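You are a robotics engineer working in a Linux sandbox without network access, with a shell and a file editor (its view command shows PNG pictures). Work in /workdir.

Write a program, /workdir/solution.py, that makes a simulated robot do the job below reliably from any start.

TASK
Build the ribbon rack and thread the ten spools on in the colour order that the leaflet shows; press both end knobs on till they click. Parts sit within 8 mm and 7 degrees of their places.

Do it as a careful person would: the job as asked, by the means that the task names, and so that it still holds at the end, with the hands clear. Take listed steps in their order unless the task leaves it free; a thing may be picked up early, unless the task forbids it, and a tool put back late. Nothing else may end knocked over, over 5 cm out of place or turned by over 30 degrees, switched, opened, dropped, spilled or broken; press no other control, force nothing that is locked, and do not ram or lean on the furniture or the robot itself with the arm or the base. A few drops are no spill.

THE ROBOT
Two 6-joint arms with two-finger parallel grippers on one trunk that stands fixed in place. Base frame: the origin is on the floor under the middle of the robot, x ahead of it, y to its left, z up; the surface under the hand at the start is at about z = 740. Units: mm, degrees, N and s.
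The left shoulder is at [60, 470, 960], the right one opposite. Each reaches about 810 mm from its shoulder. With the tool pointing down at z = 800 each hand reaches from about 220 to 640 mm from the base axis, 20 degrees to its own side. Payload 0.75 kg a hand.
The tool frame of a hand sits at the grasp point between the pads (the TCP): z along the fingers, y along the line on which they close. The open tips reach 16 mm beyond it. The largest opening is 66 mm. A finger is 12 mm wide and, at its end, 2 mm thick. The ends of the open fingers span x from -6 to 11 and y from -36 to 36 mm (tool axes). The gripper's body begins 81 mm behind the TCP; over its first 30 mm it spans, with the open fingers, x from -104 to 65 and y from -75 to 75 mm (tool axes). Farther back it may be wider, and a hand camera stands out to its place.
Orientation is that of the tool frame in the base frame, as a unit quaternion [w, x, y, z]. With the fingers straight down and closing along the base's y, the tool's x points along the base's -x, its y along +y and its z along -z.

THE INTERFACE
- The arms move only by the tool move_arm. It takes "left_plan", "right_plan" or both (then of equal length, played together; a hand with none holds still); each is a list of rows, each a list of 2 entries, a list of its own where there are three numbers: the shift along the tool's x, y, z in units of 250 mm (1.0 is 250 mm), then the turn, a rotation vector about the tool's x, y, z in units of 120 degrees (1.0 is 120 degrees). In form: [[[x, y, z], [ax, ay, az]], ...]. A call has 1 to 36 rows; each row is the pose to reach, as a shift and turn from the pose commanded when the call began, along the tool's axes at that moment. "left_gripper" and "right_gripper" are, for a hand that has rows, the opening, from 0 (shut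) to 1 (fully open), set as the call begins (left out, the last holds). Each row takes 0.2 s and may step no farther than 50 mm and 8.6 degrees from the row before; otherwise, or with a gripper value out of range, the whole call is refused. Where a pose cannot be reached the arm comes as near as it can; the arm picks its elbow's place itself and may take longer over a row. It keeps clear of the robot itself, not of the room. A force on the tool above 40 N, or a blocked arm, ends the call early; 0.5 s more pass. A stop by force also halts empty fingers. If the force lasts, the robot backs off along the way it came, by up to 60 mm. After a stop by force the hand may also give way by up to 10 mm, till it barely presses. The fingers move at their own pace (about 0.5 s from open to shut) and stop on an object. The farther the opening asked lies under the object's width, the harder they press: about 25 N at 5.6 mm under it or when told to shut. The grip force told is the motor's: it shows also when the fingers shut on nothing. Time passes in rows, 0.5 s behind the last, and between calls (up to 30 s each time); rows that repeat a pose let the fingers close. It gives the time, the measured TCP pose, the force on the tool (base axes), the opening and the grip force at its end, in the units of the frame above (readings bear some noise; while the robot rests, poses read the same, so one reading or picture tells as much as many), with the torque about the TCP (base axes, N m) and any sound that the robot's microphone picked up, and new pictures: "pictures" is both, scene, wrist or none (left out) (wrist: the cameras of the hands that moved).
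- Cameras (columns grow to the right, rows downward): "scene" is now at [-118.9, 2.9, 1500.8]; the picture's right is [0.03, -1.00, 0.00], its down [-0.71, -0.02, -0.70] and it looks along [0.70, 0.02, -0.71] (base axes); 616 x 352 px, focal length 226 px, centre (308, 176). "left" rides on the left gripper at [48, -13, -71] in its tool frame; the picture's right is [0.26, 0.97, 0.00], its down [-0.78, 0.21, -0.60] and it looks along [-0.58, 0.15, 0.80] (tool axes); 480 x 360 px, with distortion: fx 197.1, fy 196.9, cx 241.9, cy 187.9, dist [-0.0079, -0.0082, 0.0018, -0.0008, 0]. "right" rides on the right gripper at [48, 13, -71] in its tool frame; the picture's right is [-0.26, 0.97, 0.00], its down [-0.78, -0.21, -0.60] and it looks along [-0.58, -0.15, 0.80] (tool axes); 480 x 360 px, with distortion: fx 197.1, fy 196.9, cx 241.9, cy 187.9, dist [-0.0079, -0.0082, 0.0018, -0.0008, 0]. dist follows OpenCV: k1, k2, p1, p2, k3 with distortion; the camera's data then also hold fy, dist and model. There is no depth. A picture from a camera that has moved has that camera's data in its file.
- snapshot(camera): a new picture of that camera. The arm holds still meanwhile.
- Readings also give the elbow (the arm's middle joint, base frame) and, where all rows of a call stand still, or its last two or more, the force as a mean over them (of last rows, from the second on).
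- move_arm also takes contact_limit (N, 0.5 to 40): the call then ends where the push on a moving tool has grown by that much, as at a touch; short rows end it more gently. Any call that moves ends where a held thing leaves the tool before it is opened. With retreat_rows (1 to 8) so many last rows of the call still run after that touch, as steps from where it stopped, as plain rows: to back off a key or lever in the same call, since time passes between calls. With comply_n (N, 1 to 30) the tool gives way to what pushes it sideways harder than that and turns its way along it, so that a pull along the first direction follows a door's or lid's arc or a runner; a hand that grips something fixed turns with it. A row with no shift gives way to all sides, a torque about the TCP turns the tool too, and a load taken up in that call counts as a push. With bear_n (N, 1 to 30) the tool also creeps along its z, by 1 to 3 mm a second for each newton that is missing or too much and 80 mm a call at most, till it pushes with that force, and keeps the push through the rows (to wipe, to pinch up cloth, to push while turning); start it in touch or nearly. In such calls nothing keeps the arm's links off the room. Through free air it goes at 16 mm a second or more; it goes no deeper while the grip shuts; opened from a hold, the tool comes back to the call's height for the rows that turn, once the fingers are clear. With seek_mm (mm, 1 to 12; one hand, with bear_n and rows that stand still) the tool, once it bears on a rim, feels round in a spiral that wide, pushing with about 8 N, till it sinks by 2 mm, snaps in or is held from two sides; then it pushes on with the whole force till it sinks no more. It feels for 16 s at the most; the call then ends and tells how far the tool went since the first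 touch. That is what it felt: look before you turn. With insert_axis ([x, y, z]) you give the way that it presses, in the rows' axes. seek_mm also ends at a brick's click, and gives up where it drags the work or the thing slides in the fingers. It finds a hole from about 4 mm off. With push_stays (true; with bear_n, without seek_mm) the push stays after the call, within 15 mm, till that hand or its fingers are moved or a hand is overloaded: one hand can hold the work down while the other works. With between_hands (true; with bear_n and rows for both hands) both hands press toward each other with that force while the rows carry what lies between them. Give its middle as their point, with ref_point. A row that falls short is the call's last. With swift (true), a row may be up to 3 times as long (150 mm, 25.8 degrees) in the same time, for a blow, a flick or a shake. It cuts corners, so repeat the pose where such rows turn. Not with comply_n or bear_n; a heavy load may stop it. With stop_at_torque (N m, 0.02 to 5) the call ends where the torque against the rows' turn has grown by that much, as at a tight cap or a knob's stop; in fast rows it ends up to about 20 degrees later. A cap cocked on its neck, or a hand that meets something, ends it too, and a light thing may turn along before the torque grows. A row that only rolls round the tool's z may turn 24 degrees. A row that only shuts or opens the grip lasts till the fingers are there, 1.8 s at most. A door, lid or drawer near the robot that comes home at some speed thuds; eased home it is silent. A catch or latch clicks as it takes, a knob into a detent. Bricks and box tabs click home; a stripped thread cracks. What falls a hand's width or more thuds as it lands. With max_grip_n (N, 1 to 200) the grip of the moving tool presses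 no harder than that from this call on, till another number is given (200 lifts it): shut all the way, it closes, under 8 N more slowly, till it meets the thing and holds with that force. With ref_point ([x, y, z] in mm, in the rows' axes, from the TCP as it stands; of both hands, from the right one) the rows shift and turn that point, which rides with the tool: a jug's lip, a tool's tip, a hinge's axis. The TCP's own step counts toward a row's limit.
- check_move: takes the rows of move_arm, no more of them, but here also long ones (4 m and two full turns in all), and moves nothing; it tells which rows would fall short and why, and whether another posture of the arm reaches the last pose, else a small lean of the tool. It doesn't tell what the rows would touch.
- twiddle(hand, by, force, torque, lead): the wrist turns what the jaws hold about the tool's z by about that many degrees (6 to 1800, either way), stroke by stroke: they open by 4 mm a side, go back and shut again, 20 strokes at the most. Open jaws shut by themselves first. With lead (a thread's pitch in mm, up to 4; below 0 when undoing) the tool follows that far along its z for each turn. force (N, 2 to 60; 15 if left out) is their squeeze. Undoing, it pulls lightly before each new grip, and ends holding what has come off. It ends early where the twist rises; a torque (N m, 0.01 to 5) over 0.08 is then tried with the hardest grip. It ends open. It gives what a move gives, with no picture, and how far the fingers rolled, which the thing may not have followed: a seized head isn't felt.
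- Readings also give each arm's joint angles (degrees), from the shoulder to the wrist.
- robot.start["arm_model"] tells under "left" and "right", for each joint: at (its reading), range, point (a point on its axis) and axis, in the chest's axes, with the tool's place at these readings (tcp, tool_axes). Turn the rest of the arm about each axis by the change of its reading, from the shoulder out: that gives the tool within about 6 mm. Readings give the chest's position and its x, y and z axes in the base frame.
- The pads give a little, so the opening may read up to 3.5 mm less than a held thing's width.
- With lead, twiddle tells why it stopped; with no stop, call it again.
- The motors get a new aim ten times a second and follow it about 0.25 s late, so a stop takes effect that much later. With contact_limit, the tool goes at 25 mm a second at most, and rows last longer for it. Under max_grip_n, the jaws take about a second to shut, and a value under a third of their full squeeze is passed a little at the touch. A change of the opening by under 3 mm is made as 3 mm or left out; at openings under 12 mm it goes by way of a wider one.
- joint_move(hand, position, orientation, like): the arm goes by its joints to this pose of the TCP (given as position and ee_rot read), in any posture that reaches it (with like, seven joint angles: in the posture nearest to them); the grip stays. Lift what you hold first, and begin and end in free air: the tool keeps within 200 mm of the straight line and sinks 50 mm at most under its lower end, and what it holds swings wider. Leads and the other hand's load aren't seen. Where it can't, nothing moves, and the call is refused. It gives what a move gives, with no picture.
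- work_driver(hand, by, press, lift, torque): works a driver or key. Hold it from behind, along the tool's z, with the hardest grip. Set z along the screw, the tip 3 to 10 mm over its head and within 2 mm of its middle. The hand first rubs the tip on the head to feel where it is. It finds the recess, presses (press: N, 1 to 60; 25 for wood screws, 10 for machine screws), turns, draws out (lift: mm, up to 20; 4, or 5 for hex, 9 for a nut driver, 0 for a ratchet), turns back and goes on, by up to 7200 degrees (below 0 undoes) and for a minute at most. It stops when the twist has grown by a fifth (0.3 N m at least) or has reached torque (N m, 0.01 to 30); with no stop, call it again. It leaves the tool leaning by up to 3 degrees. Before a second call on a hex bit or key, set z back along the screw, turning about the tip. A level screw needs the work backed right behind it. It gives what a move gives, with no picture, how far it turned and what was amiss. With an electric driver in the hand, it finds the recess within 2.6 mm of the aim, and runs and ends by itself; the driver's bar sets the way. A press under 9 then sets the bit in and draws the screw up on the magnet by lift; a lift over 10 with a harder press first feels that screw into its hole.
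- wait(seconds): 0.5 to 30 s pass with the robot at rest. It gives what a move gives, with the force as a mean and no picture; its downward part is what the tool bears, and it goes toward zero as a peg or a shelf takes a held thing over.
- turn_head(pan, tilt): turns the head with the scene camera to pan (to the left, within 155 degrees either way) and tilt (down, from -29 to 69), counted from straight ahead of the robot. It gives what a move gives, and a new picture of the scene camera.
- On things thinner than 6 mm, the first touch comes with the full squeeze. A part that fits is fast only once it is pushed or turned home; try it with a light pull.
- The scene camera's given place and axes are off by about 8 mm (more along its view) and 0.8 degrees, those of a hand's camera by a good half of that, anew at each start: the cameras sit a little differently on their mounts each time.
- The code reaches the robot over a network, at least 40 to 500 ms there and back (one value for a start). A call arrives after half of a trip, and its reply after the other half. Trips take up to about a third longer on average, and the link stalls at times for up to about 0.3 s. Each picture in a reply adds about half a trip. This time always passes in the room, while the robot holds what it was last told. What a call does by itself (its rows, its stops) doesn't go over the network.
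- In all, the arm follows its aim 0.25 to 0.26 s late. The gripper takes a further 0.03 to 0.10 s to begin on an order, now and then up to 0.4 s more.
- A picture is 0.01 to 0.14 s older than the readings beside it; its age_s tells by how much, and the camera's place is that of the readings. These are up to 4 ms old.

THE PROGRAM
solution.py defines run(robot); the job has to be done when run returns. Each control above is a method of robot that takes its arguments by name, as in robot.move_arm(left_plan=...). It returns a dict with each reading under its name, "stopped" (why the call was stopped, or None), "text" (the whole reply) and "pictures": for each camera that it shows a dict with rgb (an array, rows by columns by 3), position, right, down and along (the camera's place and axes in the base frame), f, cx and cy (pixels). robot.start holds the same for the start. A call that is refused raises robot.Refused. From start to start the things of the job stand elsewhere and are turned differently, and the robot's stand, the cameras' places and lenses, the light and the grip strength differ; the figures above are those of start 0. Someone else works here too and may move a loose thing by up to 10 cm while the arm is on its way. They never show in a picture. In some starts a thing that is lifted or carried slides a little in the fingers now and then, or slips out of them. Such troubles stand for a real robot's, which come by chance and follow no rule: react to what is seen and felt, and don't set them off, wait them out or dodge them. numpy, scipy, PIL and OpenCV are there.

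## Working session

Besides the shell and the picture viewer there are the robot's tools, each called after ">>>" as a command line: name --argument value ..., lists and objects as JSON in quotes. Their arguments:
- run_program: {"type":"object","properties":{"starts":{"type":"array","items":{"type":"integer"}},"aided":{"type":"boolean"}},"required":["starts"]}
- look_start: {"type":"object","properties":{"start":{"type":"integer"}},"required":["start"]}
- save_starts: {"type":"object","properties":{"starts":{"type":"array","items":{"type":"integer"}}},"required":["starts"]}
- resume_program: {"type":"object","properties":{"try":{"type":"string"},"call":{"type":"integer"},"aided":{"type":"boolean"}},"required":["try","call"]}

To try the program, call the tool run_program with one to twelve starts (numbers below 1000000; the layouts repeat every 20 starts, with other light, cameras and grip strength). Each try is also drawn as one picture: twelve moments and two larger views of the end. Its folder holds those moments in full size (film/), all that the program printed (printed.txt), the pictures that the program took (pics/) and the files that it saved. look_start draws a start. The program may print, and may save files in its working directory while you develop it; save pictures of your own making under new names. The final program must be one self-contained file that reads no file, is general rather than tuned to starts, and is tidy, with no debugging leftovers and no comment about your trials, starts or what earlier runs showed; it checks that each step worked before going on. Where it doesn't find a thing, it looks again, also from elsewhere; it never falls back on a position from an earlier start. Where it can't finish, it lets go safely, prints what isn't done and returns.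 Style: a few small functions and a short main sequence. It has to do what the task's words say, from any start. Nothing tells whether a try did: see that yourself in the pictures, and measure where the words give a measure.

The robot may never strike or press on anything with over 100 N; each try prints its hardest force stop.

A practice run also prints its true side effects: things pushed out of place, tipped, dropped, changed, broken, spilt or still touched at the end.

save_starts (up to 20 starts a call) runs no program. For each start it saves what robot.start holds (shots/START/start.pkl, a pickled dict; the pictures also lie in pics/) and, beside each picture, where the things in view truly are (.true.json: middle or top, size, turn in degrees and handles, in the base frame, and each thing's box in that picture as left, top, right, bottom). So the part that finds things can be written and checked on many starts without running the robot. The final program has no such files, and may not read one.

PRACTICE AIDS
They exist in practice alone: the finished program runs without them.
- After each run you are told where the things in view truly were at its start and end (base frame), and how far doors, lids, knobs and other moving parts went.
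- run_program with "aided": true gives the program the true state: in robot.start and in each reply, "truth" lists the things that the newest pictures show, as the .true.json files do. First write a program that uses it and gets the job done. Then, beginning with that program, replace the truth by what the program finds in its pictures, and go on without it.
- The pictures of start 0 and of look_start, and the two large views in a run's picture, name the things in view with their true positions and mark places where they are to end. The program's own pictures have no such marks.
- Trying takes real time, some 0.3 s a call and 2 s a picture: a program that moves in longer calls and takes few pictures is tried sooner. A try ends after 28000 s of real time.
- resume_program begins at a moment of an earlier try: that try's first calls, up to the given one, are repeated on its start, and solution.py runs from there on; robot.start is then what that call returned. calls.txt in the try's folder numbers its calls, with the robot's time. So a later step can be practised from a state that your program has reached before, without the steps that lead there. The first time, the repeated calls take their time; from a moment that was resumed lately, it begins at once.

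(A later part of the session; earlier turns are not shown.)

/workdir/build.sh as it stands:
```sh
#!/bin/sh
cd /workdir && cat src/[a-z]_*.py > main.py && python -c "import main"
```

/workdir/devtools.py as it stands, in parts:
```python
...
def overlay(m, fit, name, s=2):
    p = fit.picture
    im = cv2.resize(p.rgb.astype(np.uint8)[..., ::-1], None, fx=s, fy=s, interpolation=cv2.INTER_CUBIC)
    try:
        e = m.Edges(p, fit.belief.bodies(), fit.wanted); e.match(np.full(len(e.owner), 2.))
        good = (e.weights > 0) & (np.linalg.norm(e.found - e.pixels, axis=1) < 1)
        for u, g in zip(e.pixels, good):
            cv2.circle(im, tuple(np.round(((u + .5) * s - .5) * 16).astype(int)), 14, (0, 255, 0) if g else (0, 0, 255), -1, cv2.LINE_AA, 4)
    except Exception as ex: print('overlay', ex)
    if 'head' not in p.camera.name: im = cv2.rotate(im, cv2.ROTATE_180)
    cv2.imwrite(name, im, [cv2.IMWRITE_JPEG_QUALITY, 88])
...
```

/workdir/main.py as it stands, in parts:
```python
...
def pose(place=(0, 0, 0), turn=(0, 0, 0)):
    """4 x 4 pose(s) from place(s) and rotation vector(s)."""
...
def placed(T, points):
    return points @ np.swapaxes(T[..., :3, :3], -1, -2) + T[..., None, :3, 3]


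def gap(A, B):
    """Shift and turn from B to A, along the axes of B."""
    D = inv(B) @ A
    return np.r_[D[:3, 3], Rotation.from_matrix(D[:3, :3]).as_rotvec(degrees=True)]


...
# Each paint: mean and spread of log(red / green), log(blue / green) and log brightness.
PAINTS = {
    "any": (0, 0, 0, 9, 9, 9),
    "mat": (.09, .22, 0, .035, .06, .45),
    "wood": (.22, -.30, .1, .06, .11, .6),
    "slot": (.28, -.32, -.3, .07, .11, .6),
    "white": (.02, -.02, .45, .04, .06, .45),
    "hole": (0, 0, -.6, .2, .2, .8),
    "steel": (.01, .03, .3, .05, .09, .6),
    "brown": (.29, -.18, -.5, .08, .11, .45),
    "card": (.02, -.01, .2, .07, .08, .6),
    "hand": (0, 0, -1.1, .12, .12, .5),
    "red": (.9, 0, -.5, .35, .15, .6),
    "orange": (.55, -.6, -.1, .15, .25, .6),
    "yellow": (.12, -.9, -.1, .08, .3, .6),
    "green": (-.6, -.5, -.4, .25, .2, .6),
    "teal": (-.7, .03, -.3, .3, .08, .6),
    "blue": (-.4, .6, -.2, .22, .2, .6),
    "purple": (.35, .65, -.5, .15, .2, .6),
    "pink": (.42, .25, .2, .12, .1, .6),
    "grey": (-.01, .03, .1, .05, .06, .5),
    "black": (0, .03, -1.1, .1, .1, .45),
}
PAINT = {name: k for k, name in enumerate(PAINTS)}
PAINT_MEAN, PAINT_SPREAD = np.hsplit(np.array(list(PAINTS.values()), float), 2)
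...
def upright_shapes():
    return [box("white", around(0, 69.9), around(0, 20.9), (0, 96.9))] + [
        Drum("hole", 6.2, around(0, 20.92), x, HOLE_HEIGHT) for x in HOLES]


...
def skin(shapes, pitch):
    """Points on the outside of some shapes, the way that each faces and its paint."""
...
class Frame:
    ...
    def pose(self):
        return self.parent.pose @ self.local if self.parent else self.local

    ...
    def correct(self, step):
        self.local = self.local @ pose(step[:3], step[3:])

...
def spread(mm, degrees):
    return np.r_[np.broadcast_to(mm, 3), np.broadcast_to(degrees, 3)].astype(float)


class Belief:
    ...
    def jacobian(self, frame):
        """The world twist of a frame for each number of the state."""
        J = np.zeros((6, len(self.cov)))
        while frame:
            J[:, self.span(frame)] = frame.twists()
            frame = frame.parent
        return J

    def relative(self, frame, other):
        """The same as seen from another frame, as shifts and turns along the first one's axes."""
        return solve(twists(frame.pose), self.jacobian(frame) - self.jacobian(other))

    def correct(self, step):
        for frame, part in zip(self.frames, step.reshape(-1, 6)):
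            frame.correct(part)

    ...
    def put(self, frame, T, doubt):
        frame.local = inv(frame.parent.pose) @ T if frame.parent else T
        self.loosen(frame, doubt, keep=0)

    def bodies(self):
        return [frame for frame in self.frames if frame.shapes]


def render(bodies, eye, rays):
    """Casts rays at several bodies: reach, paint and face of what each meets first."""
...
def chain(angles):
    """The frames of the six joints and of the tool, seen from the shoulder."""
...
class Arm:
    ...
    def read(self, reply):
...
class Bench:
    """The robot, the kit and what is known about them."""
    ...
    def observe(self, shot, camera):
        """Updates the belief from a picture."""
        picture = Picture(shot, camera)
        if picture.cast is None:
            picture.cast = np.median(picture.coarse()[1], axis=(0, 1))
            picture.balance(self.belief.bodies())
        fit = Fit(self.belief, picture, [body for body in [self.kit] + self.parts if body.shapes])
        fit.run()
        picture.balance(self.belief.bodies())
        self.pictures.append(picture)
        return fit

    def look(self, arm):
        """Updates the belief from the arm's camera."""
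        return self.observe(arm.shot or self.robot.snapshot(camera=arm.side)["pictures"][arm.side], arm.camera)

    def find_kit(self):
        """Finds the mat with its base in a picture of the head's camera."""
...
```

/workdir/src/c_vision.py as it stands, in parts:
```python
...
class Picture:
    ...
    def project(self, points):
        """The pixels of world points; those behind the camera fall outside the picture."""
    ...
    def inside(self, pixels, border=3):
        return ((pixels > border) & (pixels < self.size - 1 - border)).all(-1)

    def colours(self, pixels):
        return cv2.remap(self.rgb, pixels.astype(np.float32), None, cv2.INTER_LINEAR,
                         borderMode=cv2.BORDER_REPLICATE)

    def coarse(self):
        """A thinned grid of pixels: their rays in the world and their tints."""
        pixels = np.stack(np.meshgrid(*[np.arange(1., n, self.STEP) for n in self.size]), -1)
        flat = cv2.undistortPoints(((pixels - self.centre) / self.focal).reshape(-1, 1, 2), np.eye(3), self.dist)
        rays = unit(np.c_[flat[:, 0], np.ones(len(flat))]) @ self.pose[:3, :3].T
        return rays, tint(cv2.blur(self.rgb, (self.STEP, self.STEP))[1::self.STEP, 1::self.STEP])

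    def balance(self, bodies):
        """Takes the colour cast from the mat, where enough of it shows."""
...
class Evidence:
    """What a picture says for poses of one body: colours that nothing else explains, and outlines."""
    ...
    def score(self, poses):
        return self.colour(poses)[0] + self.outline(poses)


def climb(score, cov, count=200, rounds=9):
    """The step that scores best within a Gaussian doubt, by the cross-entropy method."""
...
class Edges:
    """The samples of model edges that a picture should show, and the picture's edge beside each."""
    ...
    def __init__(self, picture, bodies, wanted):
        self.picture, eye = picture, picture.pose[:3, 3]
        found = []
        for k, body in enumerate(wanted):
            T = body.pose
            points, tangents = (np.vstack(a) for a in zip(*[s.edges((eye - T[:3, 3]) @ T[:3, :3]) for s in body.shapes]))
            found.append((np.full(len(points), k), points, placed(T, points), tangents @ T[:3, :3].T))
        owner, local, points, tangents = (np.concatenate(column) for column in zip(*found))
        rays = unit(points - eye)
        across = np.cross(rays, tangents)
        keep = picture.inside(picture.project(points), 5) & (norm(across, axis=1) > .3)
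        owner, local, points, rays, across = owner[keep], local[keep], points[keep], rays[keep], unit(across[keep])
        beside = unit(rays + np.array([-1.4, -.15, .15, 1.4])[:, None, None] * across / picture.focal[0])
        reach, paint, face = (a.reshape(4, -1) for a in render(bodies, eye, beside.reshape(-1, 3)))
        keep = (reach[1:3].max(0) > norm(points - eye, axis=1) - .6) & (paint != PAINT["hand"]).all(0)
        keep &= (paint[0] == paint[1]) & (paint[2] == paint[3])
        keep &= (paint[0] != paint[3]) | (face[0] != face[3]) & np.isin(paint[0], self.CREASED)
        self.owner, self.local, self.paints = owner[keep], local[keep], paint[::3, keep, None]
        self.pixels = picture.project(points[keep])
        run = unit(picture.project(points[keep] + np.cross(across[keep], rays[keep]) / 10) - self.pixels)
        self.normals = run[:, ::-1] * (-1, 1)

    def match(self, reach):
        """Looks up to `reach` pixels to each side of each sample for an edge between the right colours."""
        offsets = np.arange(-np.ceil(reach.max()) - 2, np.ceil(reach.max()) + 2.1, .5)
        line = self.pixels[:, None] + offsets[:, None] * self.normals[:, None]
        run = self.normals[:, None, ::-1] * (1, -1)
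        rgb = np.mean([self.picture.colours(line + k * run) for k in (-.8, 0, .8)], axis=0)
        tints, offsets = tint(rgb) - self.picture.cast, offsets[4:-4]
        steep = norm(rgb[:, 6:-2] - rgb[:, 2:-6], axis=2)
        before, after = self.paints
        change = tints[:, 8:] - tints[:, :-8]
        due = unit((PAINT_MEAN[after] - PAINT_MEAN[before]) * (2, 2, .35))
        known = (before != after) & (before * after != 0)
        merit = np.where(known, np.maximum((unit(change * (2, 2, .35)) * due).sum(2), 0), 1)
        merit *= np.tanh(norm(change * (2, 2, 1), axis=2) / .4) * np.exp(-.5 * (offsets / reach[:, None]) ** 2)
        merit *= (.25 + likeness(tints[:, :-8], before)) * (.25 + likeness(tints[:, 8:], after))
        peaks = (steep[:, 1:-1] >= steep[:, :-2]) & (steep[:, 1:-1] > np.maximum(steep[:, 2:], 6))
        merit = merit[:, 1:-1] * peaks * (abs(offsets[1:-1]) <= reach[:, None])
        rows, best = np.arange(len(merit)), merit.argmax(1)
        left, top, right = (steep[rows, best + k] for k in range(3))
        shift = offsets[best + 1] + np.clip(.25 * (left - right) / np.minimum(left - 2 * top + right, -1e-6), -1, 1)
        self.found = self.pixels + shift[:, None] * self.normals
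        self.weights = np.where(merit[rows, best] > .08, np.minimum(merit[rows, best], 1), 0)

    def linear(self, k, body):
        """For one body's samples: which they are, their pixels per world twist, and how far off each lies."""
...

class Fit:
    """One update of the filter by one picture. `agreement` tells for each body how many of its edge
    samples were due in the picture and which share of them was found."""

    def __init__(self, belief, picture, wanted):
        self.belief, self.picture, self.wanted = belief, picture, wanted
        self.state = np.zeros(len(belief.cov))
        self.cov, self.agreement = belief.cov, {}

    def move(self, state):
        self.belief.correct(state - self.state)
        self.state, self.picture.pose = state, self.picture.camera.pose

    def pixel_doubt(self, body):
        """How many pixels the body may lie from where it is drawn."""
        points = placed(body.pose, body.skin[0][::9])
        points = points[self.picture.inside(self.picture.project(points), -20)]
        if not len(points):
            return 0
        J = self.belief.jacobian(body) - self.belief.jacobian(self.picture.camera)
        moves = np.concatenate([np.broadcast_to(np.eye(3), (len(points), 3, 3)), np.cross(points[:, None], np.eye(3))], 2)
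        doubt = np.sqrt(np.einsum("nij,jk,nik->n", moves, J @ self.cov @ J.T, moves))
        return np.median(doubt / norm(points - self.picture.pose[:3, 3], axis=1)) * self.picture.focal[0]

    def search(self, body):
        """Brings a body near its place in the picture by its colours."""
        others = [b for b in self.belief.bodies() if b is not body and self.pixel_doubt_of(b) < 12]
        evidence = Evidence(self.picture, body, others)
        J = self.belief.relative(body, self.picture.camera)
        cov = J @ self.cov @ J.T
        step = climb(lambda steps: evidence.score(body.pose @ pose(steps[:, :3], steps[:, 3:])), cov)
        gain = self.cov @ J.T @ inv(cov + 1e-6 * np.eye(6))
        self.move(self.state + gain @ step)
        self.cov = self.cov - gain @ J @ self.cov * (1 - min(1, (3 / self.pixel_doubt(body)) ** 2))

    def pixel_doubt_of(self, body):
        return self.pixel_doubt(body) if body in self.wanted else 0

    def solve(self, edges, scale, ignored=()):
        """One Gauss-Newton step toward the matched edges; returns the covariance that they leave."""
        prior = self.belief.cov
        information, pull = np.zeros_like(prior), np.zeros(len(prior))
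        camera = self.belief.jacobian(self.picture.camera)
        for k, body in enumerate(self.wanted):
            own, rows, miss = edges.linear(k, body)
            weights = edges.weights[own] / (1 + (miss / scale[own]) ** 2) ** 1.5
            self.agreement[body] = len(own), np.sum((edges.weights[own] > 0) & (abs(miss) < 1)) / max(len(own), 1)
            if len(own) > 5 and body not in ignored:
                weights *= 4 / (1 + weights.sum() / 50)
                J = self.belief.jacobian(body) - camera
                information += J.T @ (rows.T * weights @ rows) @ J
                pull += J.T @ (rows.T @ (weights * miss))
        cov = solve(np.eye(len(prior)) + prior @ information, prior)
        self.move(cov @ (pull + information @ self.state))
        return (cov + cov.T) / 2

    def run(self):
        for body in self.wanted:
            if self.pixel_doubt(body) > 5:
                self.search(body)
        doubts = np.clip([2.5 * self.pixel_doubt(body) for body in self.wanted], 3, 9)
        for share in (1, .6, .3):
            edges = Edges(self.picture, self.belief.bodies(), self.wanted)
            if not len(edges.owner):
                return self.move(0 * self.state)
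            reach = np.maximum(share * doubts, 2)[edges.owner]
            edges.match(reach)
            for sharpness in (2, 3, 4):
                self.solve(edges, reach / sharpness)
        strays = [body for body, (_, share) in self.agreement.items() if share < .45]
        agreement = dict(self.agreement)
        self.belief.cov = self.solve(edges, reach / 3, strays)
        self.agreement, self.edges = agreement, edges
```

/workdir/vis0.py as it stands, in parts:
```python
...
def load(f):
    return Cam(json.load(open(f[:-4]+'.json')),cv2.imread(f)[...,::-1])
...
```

View /workdir/view/a.png

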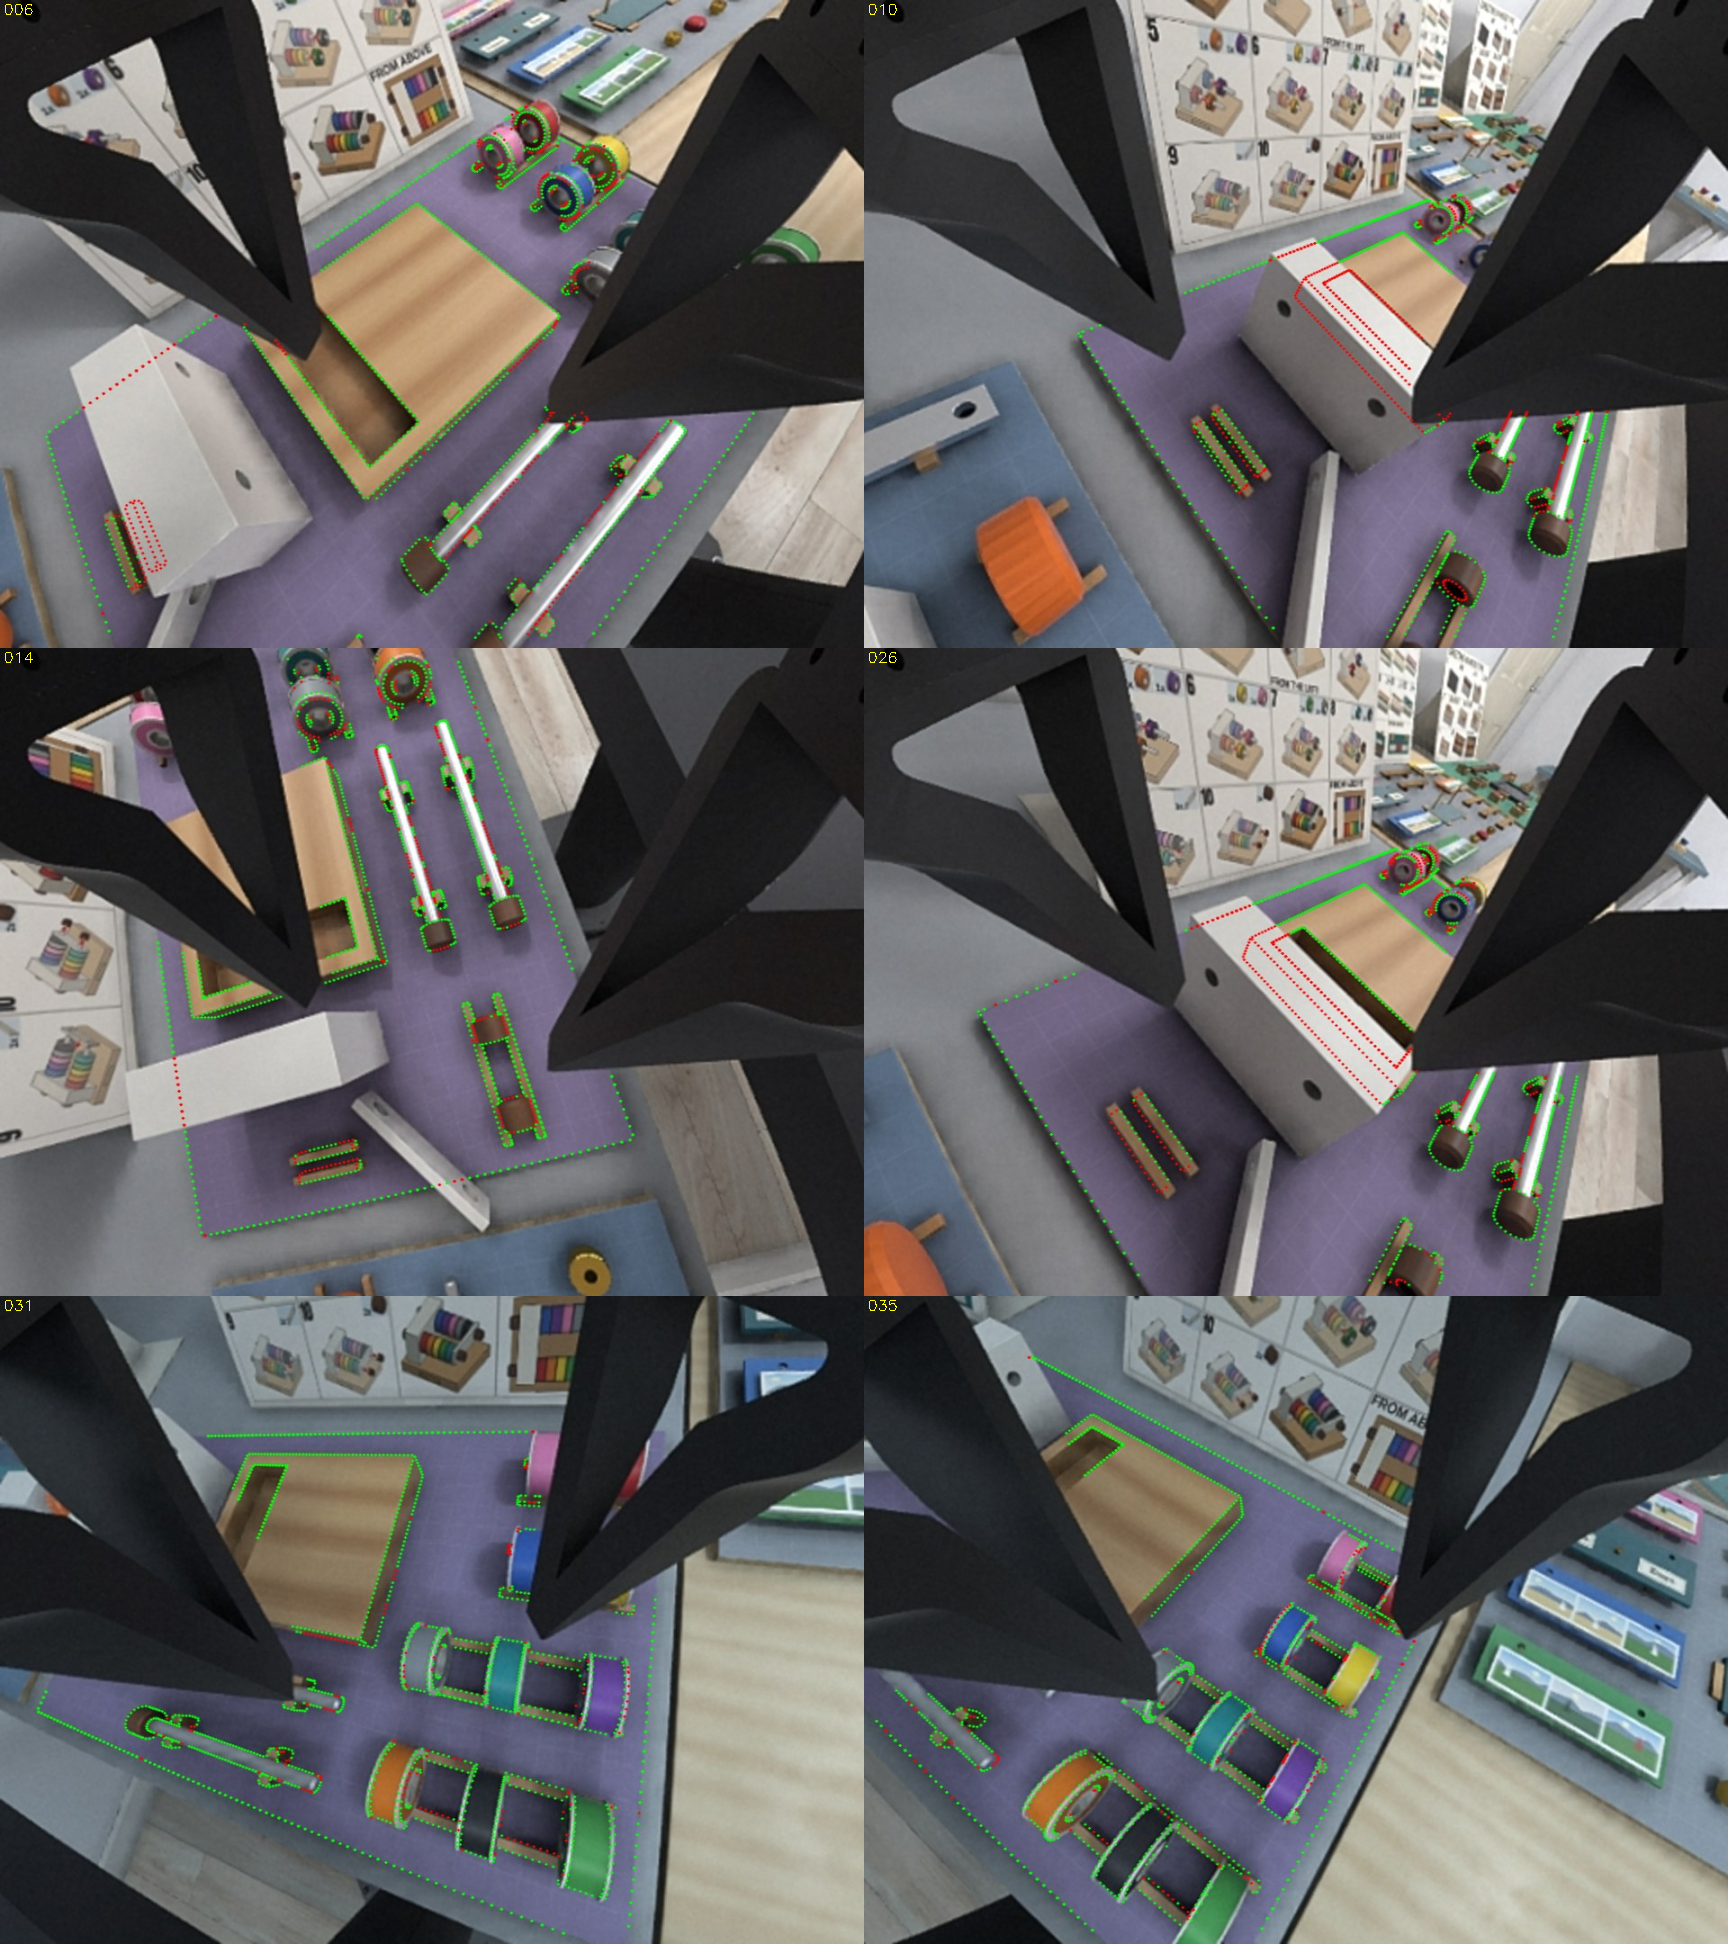

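```bash
cd /workdir && python - <<'E'
s=open('src/c_vision.py').read()
a=s.index("class Fit:")
s=s[:a]+'''class Fit:
    """One update of the filter by one picture. `agreement` tells for each body how many of its edge
    samples were due in the picture and which share of them was found."""

    def __init__(self, belief, picture):
        self.belief, self.picture = belief, picture
        self.state, self.cov, self.agreement = np.zeros(len(belief.cov)), belief.cov, {}

    def move(self, state):
        self.belief.correct(state - self.state)
        self.state, self.picture.pose = state, self.picture.camera.pose

    def doubt(self, body):
        """How many pixels the body may lie from where it is drawn."""
        points = placed(body.pose, body.skin[0][::5])
        points = points[self.picture.inside(self.picture.project(points), -20)]
        J = self.belief.jacobian(body) - self.belief.jacobian(self.picture.camera)
        moves = np.dstack([np.zeros((len(points), 1, 1)) + np.eye(3), np.cross(points[:, None], np.eye(3))])
        mm = np.sqrt(np.einsum("nij,jk,nik->n", moves, J @ self.cov @ J.T, moves))
        pixels = mm / norm(points - self.picture.pose[:3, 3], axis=1) * self.picture.focal[0]
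        return np.median(pixels) if len(points) else 0

    def search(self, body):
        """Brings a body near its place in the picture, from wherever the doubt allows."""
        others = [b for b in self.belief.bodies() if b is not body and b.parent is not body]
        evidence = Evidence(self.picture, body, others)
        J = self.belief.relative(body, self.picture.camera)
        cov = J @ self.cov @ J.T
        step = climb(lambda steps: evidence.score(body.pose @ pose(steps[:, :3], steps[:, 3:])), cov)
        self.move(self.state + self.cov @ J.T @ solve(cov + 1e-6 * np.eye(6), step))

    def solve(self, edges, scale, ignored=()):
        """One Gauss-Newton step toward the matched edges."""
        prior = self.belief.cov
        information, pull = np.zeros_like(prior), np.zeros(len(prior))
        camera = self.belief.jacobian(self.picture.camera)
        for k, body in enumerate(edges.wanted):
            own, rows, miss = edges.linear(k, body)
            weights = edges.weights[own] / (1 + (miss / scale[own]) ** 2) ** 1.5
            if body not in ignored:
                self.agreement[body] = len(own), np.sum((weights > 0) & (abs(miss) < 1)) / max(len(own), 1)
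            if len(own) > 5 and body not in ignored:
                weights *= 4 / (1 + weights.sum() / 50)
                J = self.belief.jacobian(body) - camera
                information += J.T @ (rows.T * weights @ rows) @ J
                pull += J.T @ (rows.T @ (weights * miss))
        cov = solve(np.eye(len(prior)) + prior @ information, prior)
        self.cov = (cov + cov.T) / 2
        self.move(self.cov @ (pull + information @ self.state))

    def refine(self, wanted):
        """Fits some bodies by their edges. Those that the picture doesn't bear out are left as they were."""
        doubts = np.clip([2.5 * self.doubt(body) for body in wanted], 3, 8)
        for share in (1, .6, .3):
            edges = Edges(self.picture, self.belief.bodies(), wanted)
            reach = np.maximum(share * doubts, 2)[edges.owner]
            edges.match(reach)
            for sharpness in (2, 3, 4):
                self.solve(edges, reach / sharpness)
        self.solve(edges, reach / 3, [body for body in wanted if self.agreement[body][1] < .4])

    def run(self, kit, parts):
        if self.doubt(kit) > 4:
            self.search(kit)
            self.picture.balance(self.belief.bodies())
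            self.refine([kit])
        for part in parts:
            if self.doubt(part) > 5:
                self.search(part)
        self.refine([kit] + parts)
        self.belief.cov = self.cov
'''
s=s.replace('''        self.picture, eye = picture, picture.pose[:3, 3]
        found = []''','''        self.picture, self.wanted, eye = picture, wanted, picture.pose[:3, 3]
        found = []''')
s=s.replace('''        offsets = np.arange(-np.ceil(reach.max()) - 2, np.ceil(reach.max()) + 2.1, .5)
''','''        offsets = np.arange(-21, 22) / 2
''')
s=s.replace('''        return cv2.remap(self.rgb, pixels.astype(np.float32), None, cv2.INTER_LINEAR,
                         borderMode=cv2.BORDER_REPLICATE)
''','''        if not pixels.size:
            return np.zeros(pixels.shape[:2] + (3,))
        return cv2.remap(self.rgb, pixels.astype(np.float32), None, cv2.INTER_LINEAR,
                         borderMode=cv2.BORDER_REPLICATE)
''')
open('src/c_vision.py','w').write(s)
s=open('src/e_bench.py').read()
s=s.replace('''        fit = Fit(self.belief, picture, [body for body in [self.kit] + self.parts if body.shapes])
        fit.run()
''','''        fit = Fit(self.belief, picture)
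        fit.run(self.kit, [part for part in self.parts if part.shapes])
''')
open('src/e_bench.py','w').write(s)
s=open('devtools.py').read()
s=s.replace("fit.wanted)","list(fit.agreement))")
open('devtools.py','w').write(s)
E
./build.sh
cat > t10.py <<'E'
# first pictures of saved starts: coarse search and paint statistics
import sys,json; from devtools import *
import main as m
class Fake:
    def __init__(s,start): s.start=start
    def turn_head(s,**k): return s.start
def truth(k):
    T={}
    for f in glob.glob(f'shots/{k}/pics/*.true.json'):
        for t in json.load(open(f))['things']: T[t['name']]=t
    return T
stats={p:[] for p in m.PAINTS}
for k in map(int,sys.argv[1:]):
    S=pickle.load(open(f'shots/{k}/start.pkl','rb')); b=m.Bench(Fake(S)); T=truth(k)
    kit=np.array(T['orange ribbon spool']['centre'])-[-170.2,-206.9,23]
    fit=b.find_kit(); line=f"{k} head {fit.agreement[b.kit][1]:.2f} {m.gap(b.kit.pose,m.pose(kit))[[0,1,5]].round(0)}"
    b.belief.put(b.kit,m.pose(kit),m.spread((8,8,2),(.2,.2,1)))
    u=T['white upright']; b.upright.shapes=m.upright_shapes(); b.belief.put(b.upright,m.pose(np.array(u['centre'])-[0,0,48.4],(0,0,u['yaw']+90)),m.spread(1,1))
    for a in b.arms:
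        fit=b.look(a); n,s=fit.agreement[b.kit]; line+=f" | {a.side[0]} {n}/{s:.2f} cast {a.camera.cast} low:"+','.join(x.name.split()[0] for x,(n,s) in fit.agreement.items() if n>20 and s<.45)
        overlay(m,fit,f'view/ov/s{k}{a.side[0]}.jpg')
        if s>.6:
            p=fit.picture; rays,t=p.coarse(); paint=m.render(b.belief.bodies(),p.pose[:3,3],rays)[1].reshape(t.shape[:2])
            for name,i in m.PAINT.items():
                mask=cv2.erode((paint==i).astype(np.uint8),np.ones((2,2),np.uint8))&cv2.erode((paint==i).astype(np.uint8),np.ones((2,2),np.uint8),anchor=(0,0))
                v=(t-p.cast)[mask>0]
                if len(v)>3: stats[name].append(v[np.random.randint(len(v),size=40)])
    print(line)
for name,v in stats.items():
    if v:
        v=np.vstack(v); lo,md,hi=np.percentile(v,[10,50,90],axis=0); print(name,len(v)//40,md,(hi-lo)/2.56,'table',np.array(m.PAINTS[name]))
E
python t10.py $(seq 0 19)
```

```text
0 head 0.81 [  0. -12.  -1.] | l 944/0.94 cast [-0.   -0.    4.68] low: | r 1054/0.92 cast [-0.1   0.05  4.52] low:
1 head 0.81 [ -5. -12.  -0.] | l 1041/0.87 cast [ 0.03 -0.08  4.52] low:knob,yellow,blue | r 947/0.84 cast [ 0.04 -0.06  4.38] low:
2 head 0.83 [10. -6. -0.] | l 900/0.94 cast [ 0.01 -0.05  4.81] low:knob | r 754/0.87 cast [-0.01 -0.05  4.62] low:
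3 head 0.85 [11. -8. -1.] | l 812/0.94 cast [ 0.01 -0.02  4.67] low: | r 1051/0.91 cast [-0.04  0.01  4.57] low:
4 head 0.86 [10. -6. -1.] | l 1082/0.91 cast [ 0.01 -0.01  4.63] low: | r 678/0.83 cast [ 0.01 -0.02  4.53] low:
5 head 0.82 [  4. -15.  -1.] | l 868/0.85 cast [ 0.   -0.02  4.62] low:knob | r 886/0.81 cast [ 0.05 -0.02  4.57] low:
6 head 0.84 [3. 1. 0.] | l 866/0.91 cast [ 0.09 -0.08  4.85] low: | r 789/0.80 cast [ 0.07 -0.09  4.87] low:yellow
7 head 0.85 [-6.  2.  1.] | l 626/0.91 cast [ 0.02 -0.02  4.61] low: | r 968/0.81 cast [-0.01 -0.01  4.56] low:yellow
8 head 0.87 [ 2. -9.  0.] | l 1013/0.91 cast [ 0.04 -0.02  4.59] low: | r 1058/0.83 cast [ 0.04 -0.02  4.49] low:yellow
9 head 0.89 [ 11. -13.  -1.] | l 1045/0.88 cast [ 0.02 -0.05  4.84] low: | r 849/0.79 cast [ 0.04 -0.04  4.65] low:
10 head 0.83 [  4. -20.  -0.] | l 969/0.89 cast [ 0.05 -0.03  4.61] low: | r 950/0.78 cast [ 0.05 -0.07  4.75] low:
11 head 0.84 [-3. -5. -1.] | l 1157/0.91 cast [ 0.07 -0.06  4.65] low:grey | r 982/0.90 cast [ 0.03 -0.05  4.54] low:
12 head 0.85 [ 2. 11.  1.] | l 1063/0.90 cast [ 0.02 -0.04  4.84] low:yellow | r 937/0.81 cast [-0.   -0.06  4.67] low:
13 head 0.82 [  2. -16.  -1.] | l 936/0.93 cast [-0.02  0.02  4.61] low: | r 1063/0.89 cast [ 0.01 -0.02  4.6 ] low:yellow
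14 head 0.84 [-2. -6.  0.] | l 1041/0.90 cast [ 0.03 -0.08  4.77] low: | r 1019/0.74 cast [ 0.03 -0.06  4.61] low:
15 head 0.87 [  5. -14.  -0.] | l 641/0.84 cast [ 0.   -0.03  4.63] low: | r 943/0.90 cast [ 0.   -0.03  4.38] low:
16 head 0.87 [-4.  4.  0.] | l 975/0.89 cast [ 0.04 -0.08  4.76] low: | r 1155/0.90 cast [ 0.06 -0.09  4.69] low:
17 head 0.81 [ 0. -4.  0.] | l 1129/0.88 cast [ 0.01 -0.03  4.7 ] low: | r 229/0.03 cast None low:kit,green
18 head 0.82 [22.  1. -0.] | l 1096/0.92 cast [ 0.02 -0.02  4.65] low: | r 970/0.86 cast [ 0.03 -0.04  4.51] low:
19 head 0.87 [-4.  8.  1.] | l 1103/0.93 cast [ 0.06 -0.06  4.71] low: | r 842/0.89 cast [ 0.06 -0.07  4.44] low:
any 39 [ 0.02 -0.03  0.25] [0.1  0.09 0.38] table [0 0 0 9 9 9]
mat 39 [0.09 0.22 0.02] [0.01 0.01 0.18] table [0.09 0.22 0.   0.04 0.06 0.45]
wood 39 [ 0.22 -0.29  0.24] [0.04 0.04 0.24] table [ 0.22 -0.3   0.1   0.06  0.11  0.6 ]
slot 33 [ 0.27 -0.32 -0.31] [0.03 0.04 0.22] table [ 0.28 -0.32 -0.3   0.07  0.11  0.6 ]
white 33 [ 0.02 -0.01  0.48] [0.02 0.02 0.18] table [ 0.02 -0.02  0.45  0.04  0.06  0.45]
hole 15 [ 0.03 -0.04 -0.18] [0.01 0.02 0.25] table [ 0.   0.  -0.6  0.2  0.2  0.8]
steel 34 [-0.    0.01  0.51] [0.02 0.02 0.18] table [0.01 0.03 0.3  0.05 0.09 0.6 ]
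brown 31 [ 0.29 -0.19 -0.4 ] [0.04 0.04 0.15] table [ 0.29 -0.18 -0.5   0.08  0.11  0.45]
card 1 [ 0.03 -0.03  0.7 ] [0.01 0.01 0.01] table [ 0.02 -0.01  0.2   0.07  0.08  0.6 ]
hand 39 [ 0.02 -0.01 -0.85] [0.03 0.03 0.56] table [ 0.    0.   -1.1   0.12  0.12  0.5 ]
red 7 [ 1.    0.04 -0.13] [0.14 0.02 0.2 ] table [ 0.9   0.   -0.5   0.35  0.15  0.6 ]
orange 32 [ 0.54 -0.73  0.12] [0.07 0.18 0.16] table [ 0.55 -0.6  -0.1   0.15  0.25  0.6 ]
yellow 18 [ 0.13 -0.98  0.35] [0.04 0.18 0.35] table [ 0.12 -0.9  -0.1   0.08  0.3   0.6 ]
green 23 [-0.6  -0.56  0.05] [0.06 0.06 0.13] table [-0.6  -0.5  -0.4   0.25  0.2   0.6 ]
teal 30 [-0.8   0.04  0.06] [0.14 0.01 0.14] table [-0.7   0.03 -0.3   0.3   0.08  0.6 ]
blue 19 [-0.37  0.54  0.05] [0.08 0.06 0.15] table [-0.4   0.6  -0.2   0.22  0.2   0.6 ]
purple 23 [0.39 0.65 0.15] [0.06 0.07 0.15] table [ 0.35  0.65 -0.5   0.15  0.2   0.6 ]
pink 8 [0.51 0.29 0.48] [0.04 0.02 0.12] table [0.42 0.25 0.2  0.12 0.1  0.6 ]
grey 33 [-0.02  0.04  0.33] [0.02 0.02 0.16] table [-0.01  0.03  0.1   0.05  0.06  0.5 ]
black 30 [ 0.    0.04 -0.53] [0.02 0.02 0.23] table [ 0.    0.03 -1.1   0.1   0.1   0.45]
```

```bash
cd /workdir && python - <<'E'
s=open('src/a_shapes.py').read()
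a=s.index('PAINTS = {'); b=s.index('PAINT = {name')
s=s[:a]+'''PAINTS = {
    "any": (0, 0, 0, 9, 9, 9),
    "mat": (.09, .22, 0, .03, .05, .45),
    "wood": (.22, -.29, .1, .06, .09, .55),
    "slot": (.27, -.32, -.3, .06, .09, .5),
    "white": (.02, -.02, .4, .04, .05, .45),
    "hole": (.03, -.03, -.5, .2, .2, .8),
    "steel": (.01, .02, .35, .05, .07, .6),
    "brown": (.29, -.19, -.5, .07, .09, .45),
    "card": (.03, -.02, .4, .07, .08, .6),
    "hand": (0, 0, -1, .1, .1, .6),
    "red": (.95, .03, -.3, .28, .1, .55),
    "orange": (.54, -.68, 0, .12, .25, .55),
    "yellow": (.13, -.95, .15, .07, .3, .6),
    "green": (-.58, -.53, -.1, .17, .16, .55),
    "teal": (-.75, .04, -.1, .25, .06, .55),
    "blue": (-.38, .55, -.1, .16, .14, .55),
    "purple": (.38, .64, -.1, .12, .15, .55),
    "pink": (.49, .28, .3, .11, .07, .55),
    "grey": (-.02, .04, .2, .045, .05, .45),
    "black": (0, .04, -.75, .06, .07, .45),
}
'''+s[b:]
open('src/a_shapes.py','w').write(s)
E
./build.sh; cat > t11.py <<'E'
import sys; from devtools import *
import main as m
for f in sys.argv[1:]:
    for side,before,aim,cmd,q,d,moved,ok,n in pickle.load(open(f+'/lags.pkl','rb')):
        load=np.linalg.norm(m.chain(q)[4][:2,3])
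        print(side[0],n,int(load),''.join('-0+'[x+1] if mv else '.' for x,mv in zip(d,moved)),'lag',cmd-q,'err',aim-q,'mm',m.gap(m.chain(aim)[-1],m.chain(q)[-1])[:3].round(1))
E
python t11.py runs/009_start0
```

```text
l 19 282 +-+.++ lag [ 0.17 -1.08 -0.11  0.05  0.05  0.1 ] err [-0.1  -0.46 -0.51  0.01 -0.13 -0.1 ] mm [-1.8 -0.5 -5.1]
r 24 282 --+--- lag [-0.01 -1.08  0.06 -0.15 -0.16 -0.17] err [ 0.26 -0.46 -0.34 -0.01  0.04  0.03] mm [-0.5  1.3 -4.2]
l 21 503 -+-+++ lag [-0.35 -0.48 -0.75  0.25  0.02  0.15] err [-0.08 -0.71 -0.35  0.14 -0.03  0.05] mm [-0.2  0.2 -7.6]
l 1 501 ---+.. lag [-0.33 -2.06 -0.81  0.08  0.06  0.25] err [ 0.02 -0.32 -0.05 -0.17  0.01  0.15] mm [ 0.2 -0.4 -2.8]
l 1 500 .---.. lag [-0.28 -1.9  -0.9  -0.19  0.38  0.19] err [ 0.06  0.16 -0.09 -0.04  0.33  0.09] mm [0.7 0.2 0.8]
l 1 500 ++-.+. lag [ 0.28 -0.23 -0.93 -0.04  0.49  0.14] err [ 0.12  0.24 -0.03  0.11  0.48  0.04] mm [1.5 0.9 1.8]
l 16 454 +-+--+ lag [ 0.22 -1.72  0.26 -0.52 -0.47  0.43] err [-0.07  0.04  0.37 -0.32 -0.27  0.29] mm [-0.4 -0.9  2.2]
l 1 453 -++--+ lag [-0.32 -0.25 -0.12 -0.25  0.1   0.17] err [ 0.01 -0.09 -0.37  0.27  0.57 -0.27] mm [ 0.3 -0.5 -2.4]
l 1 453 .--++- lag [-0.33 -1.75 -0.82 -0.04 -0.06 -0.27] err [-0.   -0.03  0.11 -0.12 -0.55 -0.07] mm [-1.   1.2  0.3]
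l 1 453 ..+--. lag [-0.27 -1.65  0.02 -0.33 -0.28 -0.06] err [ 0.06  0.07  0.14 -0.08 -0.38  0.14] mm [0.  1.1 1. ]
l 17 379 --++-- lag [-0.5  -1.18 -0.29  0.47  0.14 -0.29] err [-0.18  0.36 -0.31  0.51  0.35 -0.1 ] mm [ 0.2  1.1 -0.1]
l 1 382 -+-++. lag [-0.46 -0.37 -0.74  0.48 -0.01 -0.08] err [ 0.04 -0.23  0.09  0.01  0.05  0.11] mm [ 1.  -0.5 -0.6]
l 1 382 +-+... lag [ 0.38 -1.46 -0.18  0.15 -0.03  0.03] err [ 0.16 -0.28  0.11 -0.32  0.03  0.23] mm [ 0.7 -1.  -0.4]
l 1 382 +-+-.+ lag [ 0.34 -1.58 -0.15 -0.19  0.05  0.42] err [-0.04 -0.13  0.03  0.14  0.11  0.26] mm [ 0.7 -0.3 -0.7]
l 13 481 ++--+- lag [ 0.26 -0.14 -1.32 -0.19  0.17 -0.42] err [-0.07  0.37 -0.58  0.01  0.17 -0.13] mm [-1.6  1.1 -0.2]
l 1 484 -+-.+. lag [-0.32 -0.48 -0.84 -0.13 -0.11 -0.05] err [ 0.14 -0.33  0.48  0.07 -0.27  0.24] mm [ 1.8 -0.   0.1]
l 1 484 +-+.-+ lag [ 0.25 -2.13  0.26  0.06 -0.17  0.32] err [-0.02 -0.24  0.41  0.26 -0.31 -0.1 ] mm [ 1.  -0.   0.2]
l 1 483 .-++-. lag [ 0.2  -2.2   0.46  0.46 -0.6   0.29] err [-0.07 -0.08  0.2  -0.02 -0.43 -0.13] mm [-1.   0.1  0.3]
l 7 457 --+-+- lag [-0.41 -1.54 -0.16 -0.09  0.18 -0.46] err [-0.09  0.59 -0.63  0.09  0.29 -0.04] mm [-2.2 -0.1  0.5]
l 1 458 -+-.+. lag [-0.41 -0.03 -1.46  0.01  0.51 -0.32] err [-0.    0.42 -0.62  0.2   0.32  0.1 ] mm [-1.5  0.9 -0.5]
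l 1 462 .+-++. lag [-0.39 -0.43 -0.97  0.07  0.13 -0.19] err [ 0.02 -0.4   0.43 -0.39 -0.38  0.23] mm [ 0.7 -1.3 -0.3]
l 1 460 .-+--+ lag [-0.26 -1.67 -0.29 -0.27  0.07  0.38] err [ 0.15 -0.13 -0.13 -0.17  0.67  0.06] mm [ 2.3  0.2 -1.5]
l 10 453 +++--+ lag [ 0.2  -0.37 -0.18 -0.2  -0.16  0.25] err [-0.05  0.04  0.12  0.07 -0.23 -0.13] mm [0.1 0.4 1. ]
l 1 452 -++.-. lag [-0.4  -0.31 -0.28 -0.12  0.2   0.12] err [ 0.01  0.06 -0.11  0.14  0.36 -0.26] mm [ 0.8 -0.4 -0.1]
l 1 453 .+-++- lag [-0.3  -0.43 -0.87  0.15  0.07 -0.43] err [ 0.11 -0.12  0.1   0.08 -0.06  0.03] mm [ 0.8  0.4 -0.7]
l 1 453 +-+... lag [ 0.32 -1.64 -0.16 -0.21 -0.25 -0.08] err [ 0.12  0.01  0.13 -0.27 -0.38  0.38] mm [-0.4  0.9  0.3]
l 16 278 +-+++- lag [ 0.4  -0.81 -0.39  0.14  0.15 -0.35] err [ 0.08  0.31 -0.23 -0.01  0.08  0.08] mm [-1.1  0.4  0.4]
r 21 511 ++-+++ lag [ 0.29 -0.67 -0.83  0.29  0.07  0.21] err [ 0.02 -0.89 -0.43  0.14 -0.06  0.01] mm [-0.1  4.4 -9.1]
r 1 509 .--+.. lag [ 0.27 -1.98 -0.71  0.21 -0.16  0.16] err [ 0.   -0.21  0.12 -0.09 -0.29 -0.04] mm [-0.4  0.2 -1.1]
r 1 509 .-+.-. lag [ 0.25 -2.07  0.19  0.15 -0.41  0.12] err [-0.02 -0.1   0.13 -0.14 -0.25 -0.08] mm [-0.5 -0.5 -0.2]
r 1 508 .-+--. lag [ 0.19 -2.06  0.14  0.01 -0.2   0.1 ] err [-0.08  0.01 -0.05  0.17  0.21 -0.1 ] mm [ 0.4 -0.  -0.4]
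r 5 527 ++--+- lag [ 0.33 -0.22 -1.55 -0.23  0.53 -0.37] err [ 0.04  0.48 -0.84 -0.24  0.46 -0.2 ] mm [-1.4 -0.5 -0.3]
r 1 529 ++--+- lag [ 0.39 -0.35 -1.16 -0.09  0.18 -0.2 ] err [ 0.06 -0.12  0.24  0.13 -0.35  0.17] mm [-0.4  1.   0.2]
r 1 528 +-++-. lag [ 0.36 -1.94 -0.32  0.11  0.18 -0.05] err [-0.03  0.19 -0.45 -0.1   0.38  0.32] mm [-0.2 -0.6 -0.8]
r 1 529 -+-.++ lag [-0.02 -0.38 -1.1  -0.05  0.21  0.4 ] err [-0.01 -0.03  0.06 -0.26  0.03  0.18] mm [ 0.3 -0.9  0. ]
r 13 404 --++-+ lag [-0.24 -1.61 -0.16  0.15  0.08  0.5 ] err [-0.23 -0.05  0.15  0.04 -0.1   0.1 ] mm [-0.5 -1.4 -0.2]
r 1 404 --+.-. lag [-0.35 -1.64  0.08  0.16 -0.14  0.3 ] err [-0.1  -0.03  0.24  0.05 -0.22 -0.1 ] mm [-0.1 -1.   0.6]
r 1 404 --+.-. lag [-0.34 -1.61  0.17  0.11 -0.41  0.32] err [ 0.01  0.03  0.1  -0.   -0.26 -0.08] mm [-0.5 -0.1  0.6]
r 1 403 .++.-. lag [-0.19 -0.26 -0.26  0.03  0.29  0.34] err [ 0.16 -0.07 -0.43 -0.07  0.7  -0.06] mm [ 1.3  1.7 -2. ]
r 9 485 ++---+ lag [ 0.43 -0.25 -1.42 -0.19 -0.04  0.26] err [ 0.07  0.14 -0.32 -0.09 -0.33 -0.24] mm [-2.   1.7 -0. ]
r 1 486 ++-.-- lag [ 0.34 -0.38 -1.23 -0.01 -0.15 -0.36] err [-0.09 -0.13  0.17  0.09 -0.12 -0.16] mm [-0.3 -0.6 -0.6]
r 1 486 --+.-. lag [-0.44 -2.05  0.04  0.13 -0.57 -0.34] err [-0.09 -0.19  0.3   0.22 -0.42 -0.14] mm [-0.5 -0.1 -0.6]
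r 1 485 --++-. lag [-0.42 -1.91 -0.16  0.45 -0.24 -0.15] err [ 0.02  0.14 -0.2   0.31  0.33  0.05] mm [0.8 0.8 0.4]
r 22 280 --+-+- lag [-0.23 -1.4   0.41 -0.2  -0.33 -0.18] err [ 0.18 -0.11  0.57 -0.02 -0.54  0.18] mm [0.5 0.9 2.4]
```

```bash
cd /workdir && python - <<'E'
import numpy as np
np.set_printoptions(suppress=True,precision=2,linewidth=200)
a=np.load('runs/008_start0/ramp.npy'); b=np.load('runs/008_start20/ramp.npy')
for k in range(0,46): print(round(a[k,2],1),a[k,:6]-a[k,6:12],b[k,:6]-b[k,6:12])
E
```

```text
0.0 [-0.16 -0.66  0.47 -0.62 -0.03  0.16] [-0.37  0.03  0.63 -0.39 -0.33 -0.17]
0.2 [-0.12 -0.72  0.36 -0.6   0.29  0.28] [-0.18 -0.11  0.5  -0.51 -0.1   0.17]
0.4 [ 0.01 -0.56  0.12 -0.43  0.33  0.06] [-0.14 -0.35  0.58 -0.26  0.11  0.29]
0.6 [ 0.19 -0.59  0.11 -0.59  0.49  0.31] [-0.05 -0.49  0.2  -0.77  0.26  0.39]
0.8 [ 0.29 -0.64  0.22 -0.34  0.47  0.37] [ 0.08 -0.62  0.35 -0.57  0.43  0.61]
1.0 [ 0.26 -0.7   0.41 -0.53  0.21  0.4 ] [ 0.14 -0.55  0.28 -0.58  0.34  0.53]
1.2 [ 0.23 -0.59  0.29 -0.4   0.32  0.51] [ 0.24 -0.63  0.45 -0.51  0.25  0.69]
1.4 [ 0.31 -0.5   0.21 -0.47  0.11  0.59] [ 0.36 -0.58  0.41 -0.56  0.3   0.92]
1.6 [ 0.42 -0.46  0.14 -0.46  0.31  0.66] [ 0.37 -0.53  0.39 -0.57  0.19  0.55]
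1.8 [ 0.34 -0.39  0.08 -0.36  0.16  0.39] [ 0.19 -0.51  0.37 -0.52  0.21  0.54]
2.0 [ 0.41 -0.5   0.18 -0.35  0.34  0.43] [ 0.19 -0.42  0.27 -0.57  0.28  0.66]
2.2 [ 0.46 -0.51  0.31 -0.65  0.14  0.58] [ 0.32 -0.54  0.28 -0.76  0.25  0.97]
2.4 [ 0.31 -0.54  0.3  -0.42  0.24  0.52] [ 0.47 -0.6   0.29 -0.71  0.32  0.71]
2.6 [ 0.37 -0.58  0.38 -0.54  0.16  0.49] [ 0.33 -0.43  0.05 -0.52  0.6   0.68]
2.8 [ 0.3  -0.42  0.22 -0.17  0.41  0.44] [ 0.14 -0.59  0.19 -0.45  0.22  0.64]
3.0 [ 0.43 -0.52  0.42 -0.64  0.21  0.76] [ 0.18 -0.61  0.32 -0.44  0.3   0.53]
2.8 [ 0.21 -0.33  0.23 -0.63 -0.11  0.34] [ 0.1  -0.48  0.19 -0.6  -0.07  0.1 ]
2.6 [ 0.11 -0.02 -0.07 -0.44  0.02  0.06] [-0.   -0.24 -0.13 -0.81  0.21  0.49]
2.4 [-0.02  0.16 -0.24 -0.58 -0.09 -0.2 ] [-0.12  0.   -0.35 -0.82  0.03  0.29]
2.2 [-0.05  0.39 -0.46 -0.49  0.07 -0.01] [-0.13  0.18 -0.3  -0.88 -0.2   0.11]
2.0 [-0.15  0.45 -0.48 -0.68 -0.17  0.02] [-0.29  0.24 -0.23 -0.82 -0.41  0.17]
1.8 [-0.27  0.48 -0.46 -0.49 -0.1  -0.05] [-0.26  0.37 -0.41 -0.85 -0.11  0.02]
1.6 [-0.29  0.37 -0.31 -0.68 -0.35 -0.06] [-0.17  0.39 -0.36 -0.9  -0.21  0.51]
1.4 [-0.39  0.53 -0.45 -0.49 -0.22 -0.23] [-0.16  0.39 -0.33 -1.02 -0.33  0.51]
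1.2 [-0.38  0.46 -0.41 -0.64  0.11 -0.21] [-0.21  0.4  -0.38 -1.09 -0.31  0.29]
1.0 [-0.31  0.53 -0.49 -0.65 -0.06  0.22] [-0.3   0.49 -0.5  -0.77  0.06  0.07]
0.8 [-0.27  0.67 -0.5  -0.46 -0.06  0.09] [-0.15  0.52 -0.45 -0.82 -0.05  0.16]
0.6 [-0.32  0.57 -0.44 -0.66 -0.22 -0.06] [-0.19  0.5  -0.53 -0.89  0.05  0.53]
0.4 [-0.3   0.5  -0.33 -0.54 -0.22  0.03] [-0.12  0.47 -0.5  -1.08 -0.15  0.5 ]
0.2 [-0.42  0.47 -0.37 -0.67 -0.26 -0.22] [-0.04  0.27 -0.27 -1.21 -0.29  0.44]
0.0 [-0.34  0.47 -0.39 -0.62 -0.3  -0.25] [-0.11  0.46 -0.43 -0.9   0.02  0.35]
-0.2 [-0.36  0.51 -0.45 -0.55 -0.09  0.06] [-0.15  0.41 -0.46 -1.1  -0.1   0.22]
-0.4 [-0.26  0.47 -0.47 -0.68 -0.13  0.03] [-0.23  0.46 -0.6  -0.78  0.32  0.11]
-0.6 [-0.36  0.5  -0.53 -0.56 -0.05 -0.22] [-0.23  0.36 -0.47 -0.98  0.09  0.25]
-0.8 [-0.31  0.46 -0.58 -0.44  0.07 -0.33] [-0.11  0.16 -0.29 -1.18 -0.08  0.27]
-1.0 [-0.46  0.39 -0.27 -0.51 -0.17 -0.07] [-0.16  0.4  -0.51 -0.87  0.23  0.42]
-1.0 [-0.45  0.37 -0.22 -0.51 -0.2  -0.05] [-0.2   0.43 -0.56 -0.8   0.34  0.34]
-1.0 [-0.43  0.35 -0.17 -0.51 -0.23 -0.04] [-0.18  0.42 -0.51 -0.8   0.32  0.36]
2.0 [ 0.2  -0.5   0.45 -0.23  0.01  0.38] [ 0.33 -0.64  0.42 -0.29  0.07  0.77]
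2.0 [ 0.15 -0.45  0.38 -0.35  0.09  0.27] [ 0.24 -0.52  0.34 -0.37 -0.05  0.6 ]
-1.0 [-0.46  0.68 -0.65 -0.46 -0.23 -0.21] [-0.26  0.33 -0.41 -0.95 -0.15 -0.21]
1.0 [ 0.16 -0.45  0.51 -0.1   0.03  0.19] [ 0.33 -0.78  0.47 -0.28  0.36  0.46]
0.5 [-0.07  0.08 -0.02 -0.46 -0.27 -0.13] [ 0.15 -0.18  0.02 -0.96 -0.33  0.34]
0.0 [-0.34  0.36 -0.27 -0.57 -0.46 -0.39] [-0.2   0.23 -0.23 -0.85 -0.1   0.13]
3.0 [ 0.03 -0.39  0.38 -0.15 -0.01  0.22] [ 0.65 -0.63  0.25 -0.63  0.47  1.34]
0.0 [-0.15  0.61 -0.72 -0.92 -0.1  -0.13] [-0.46  0.38 -0.53 -0.76 -0.27 -0.41]
```

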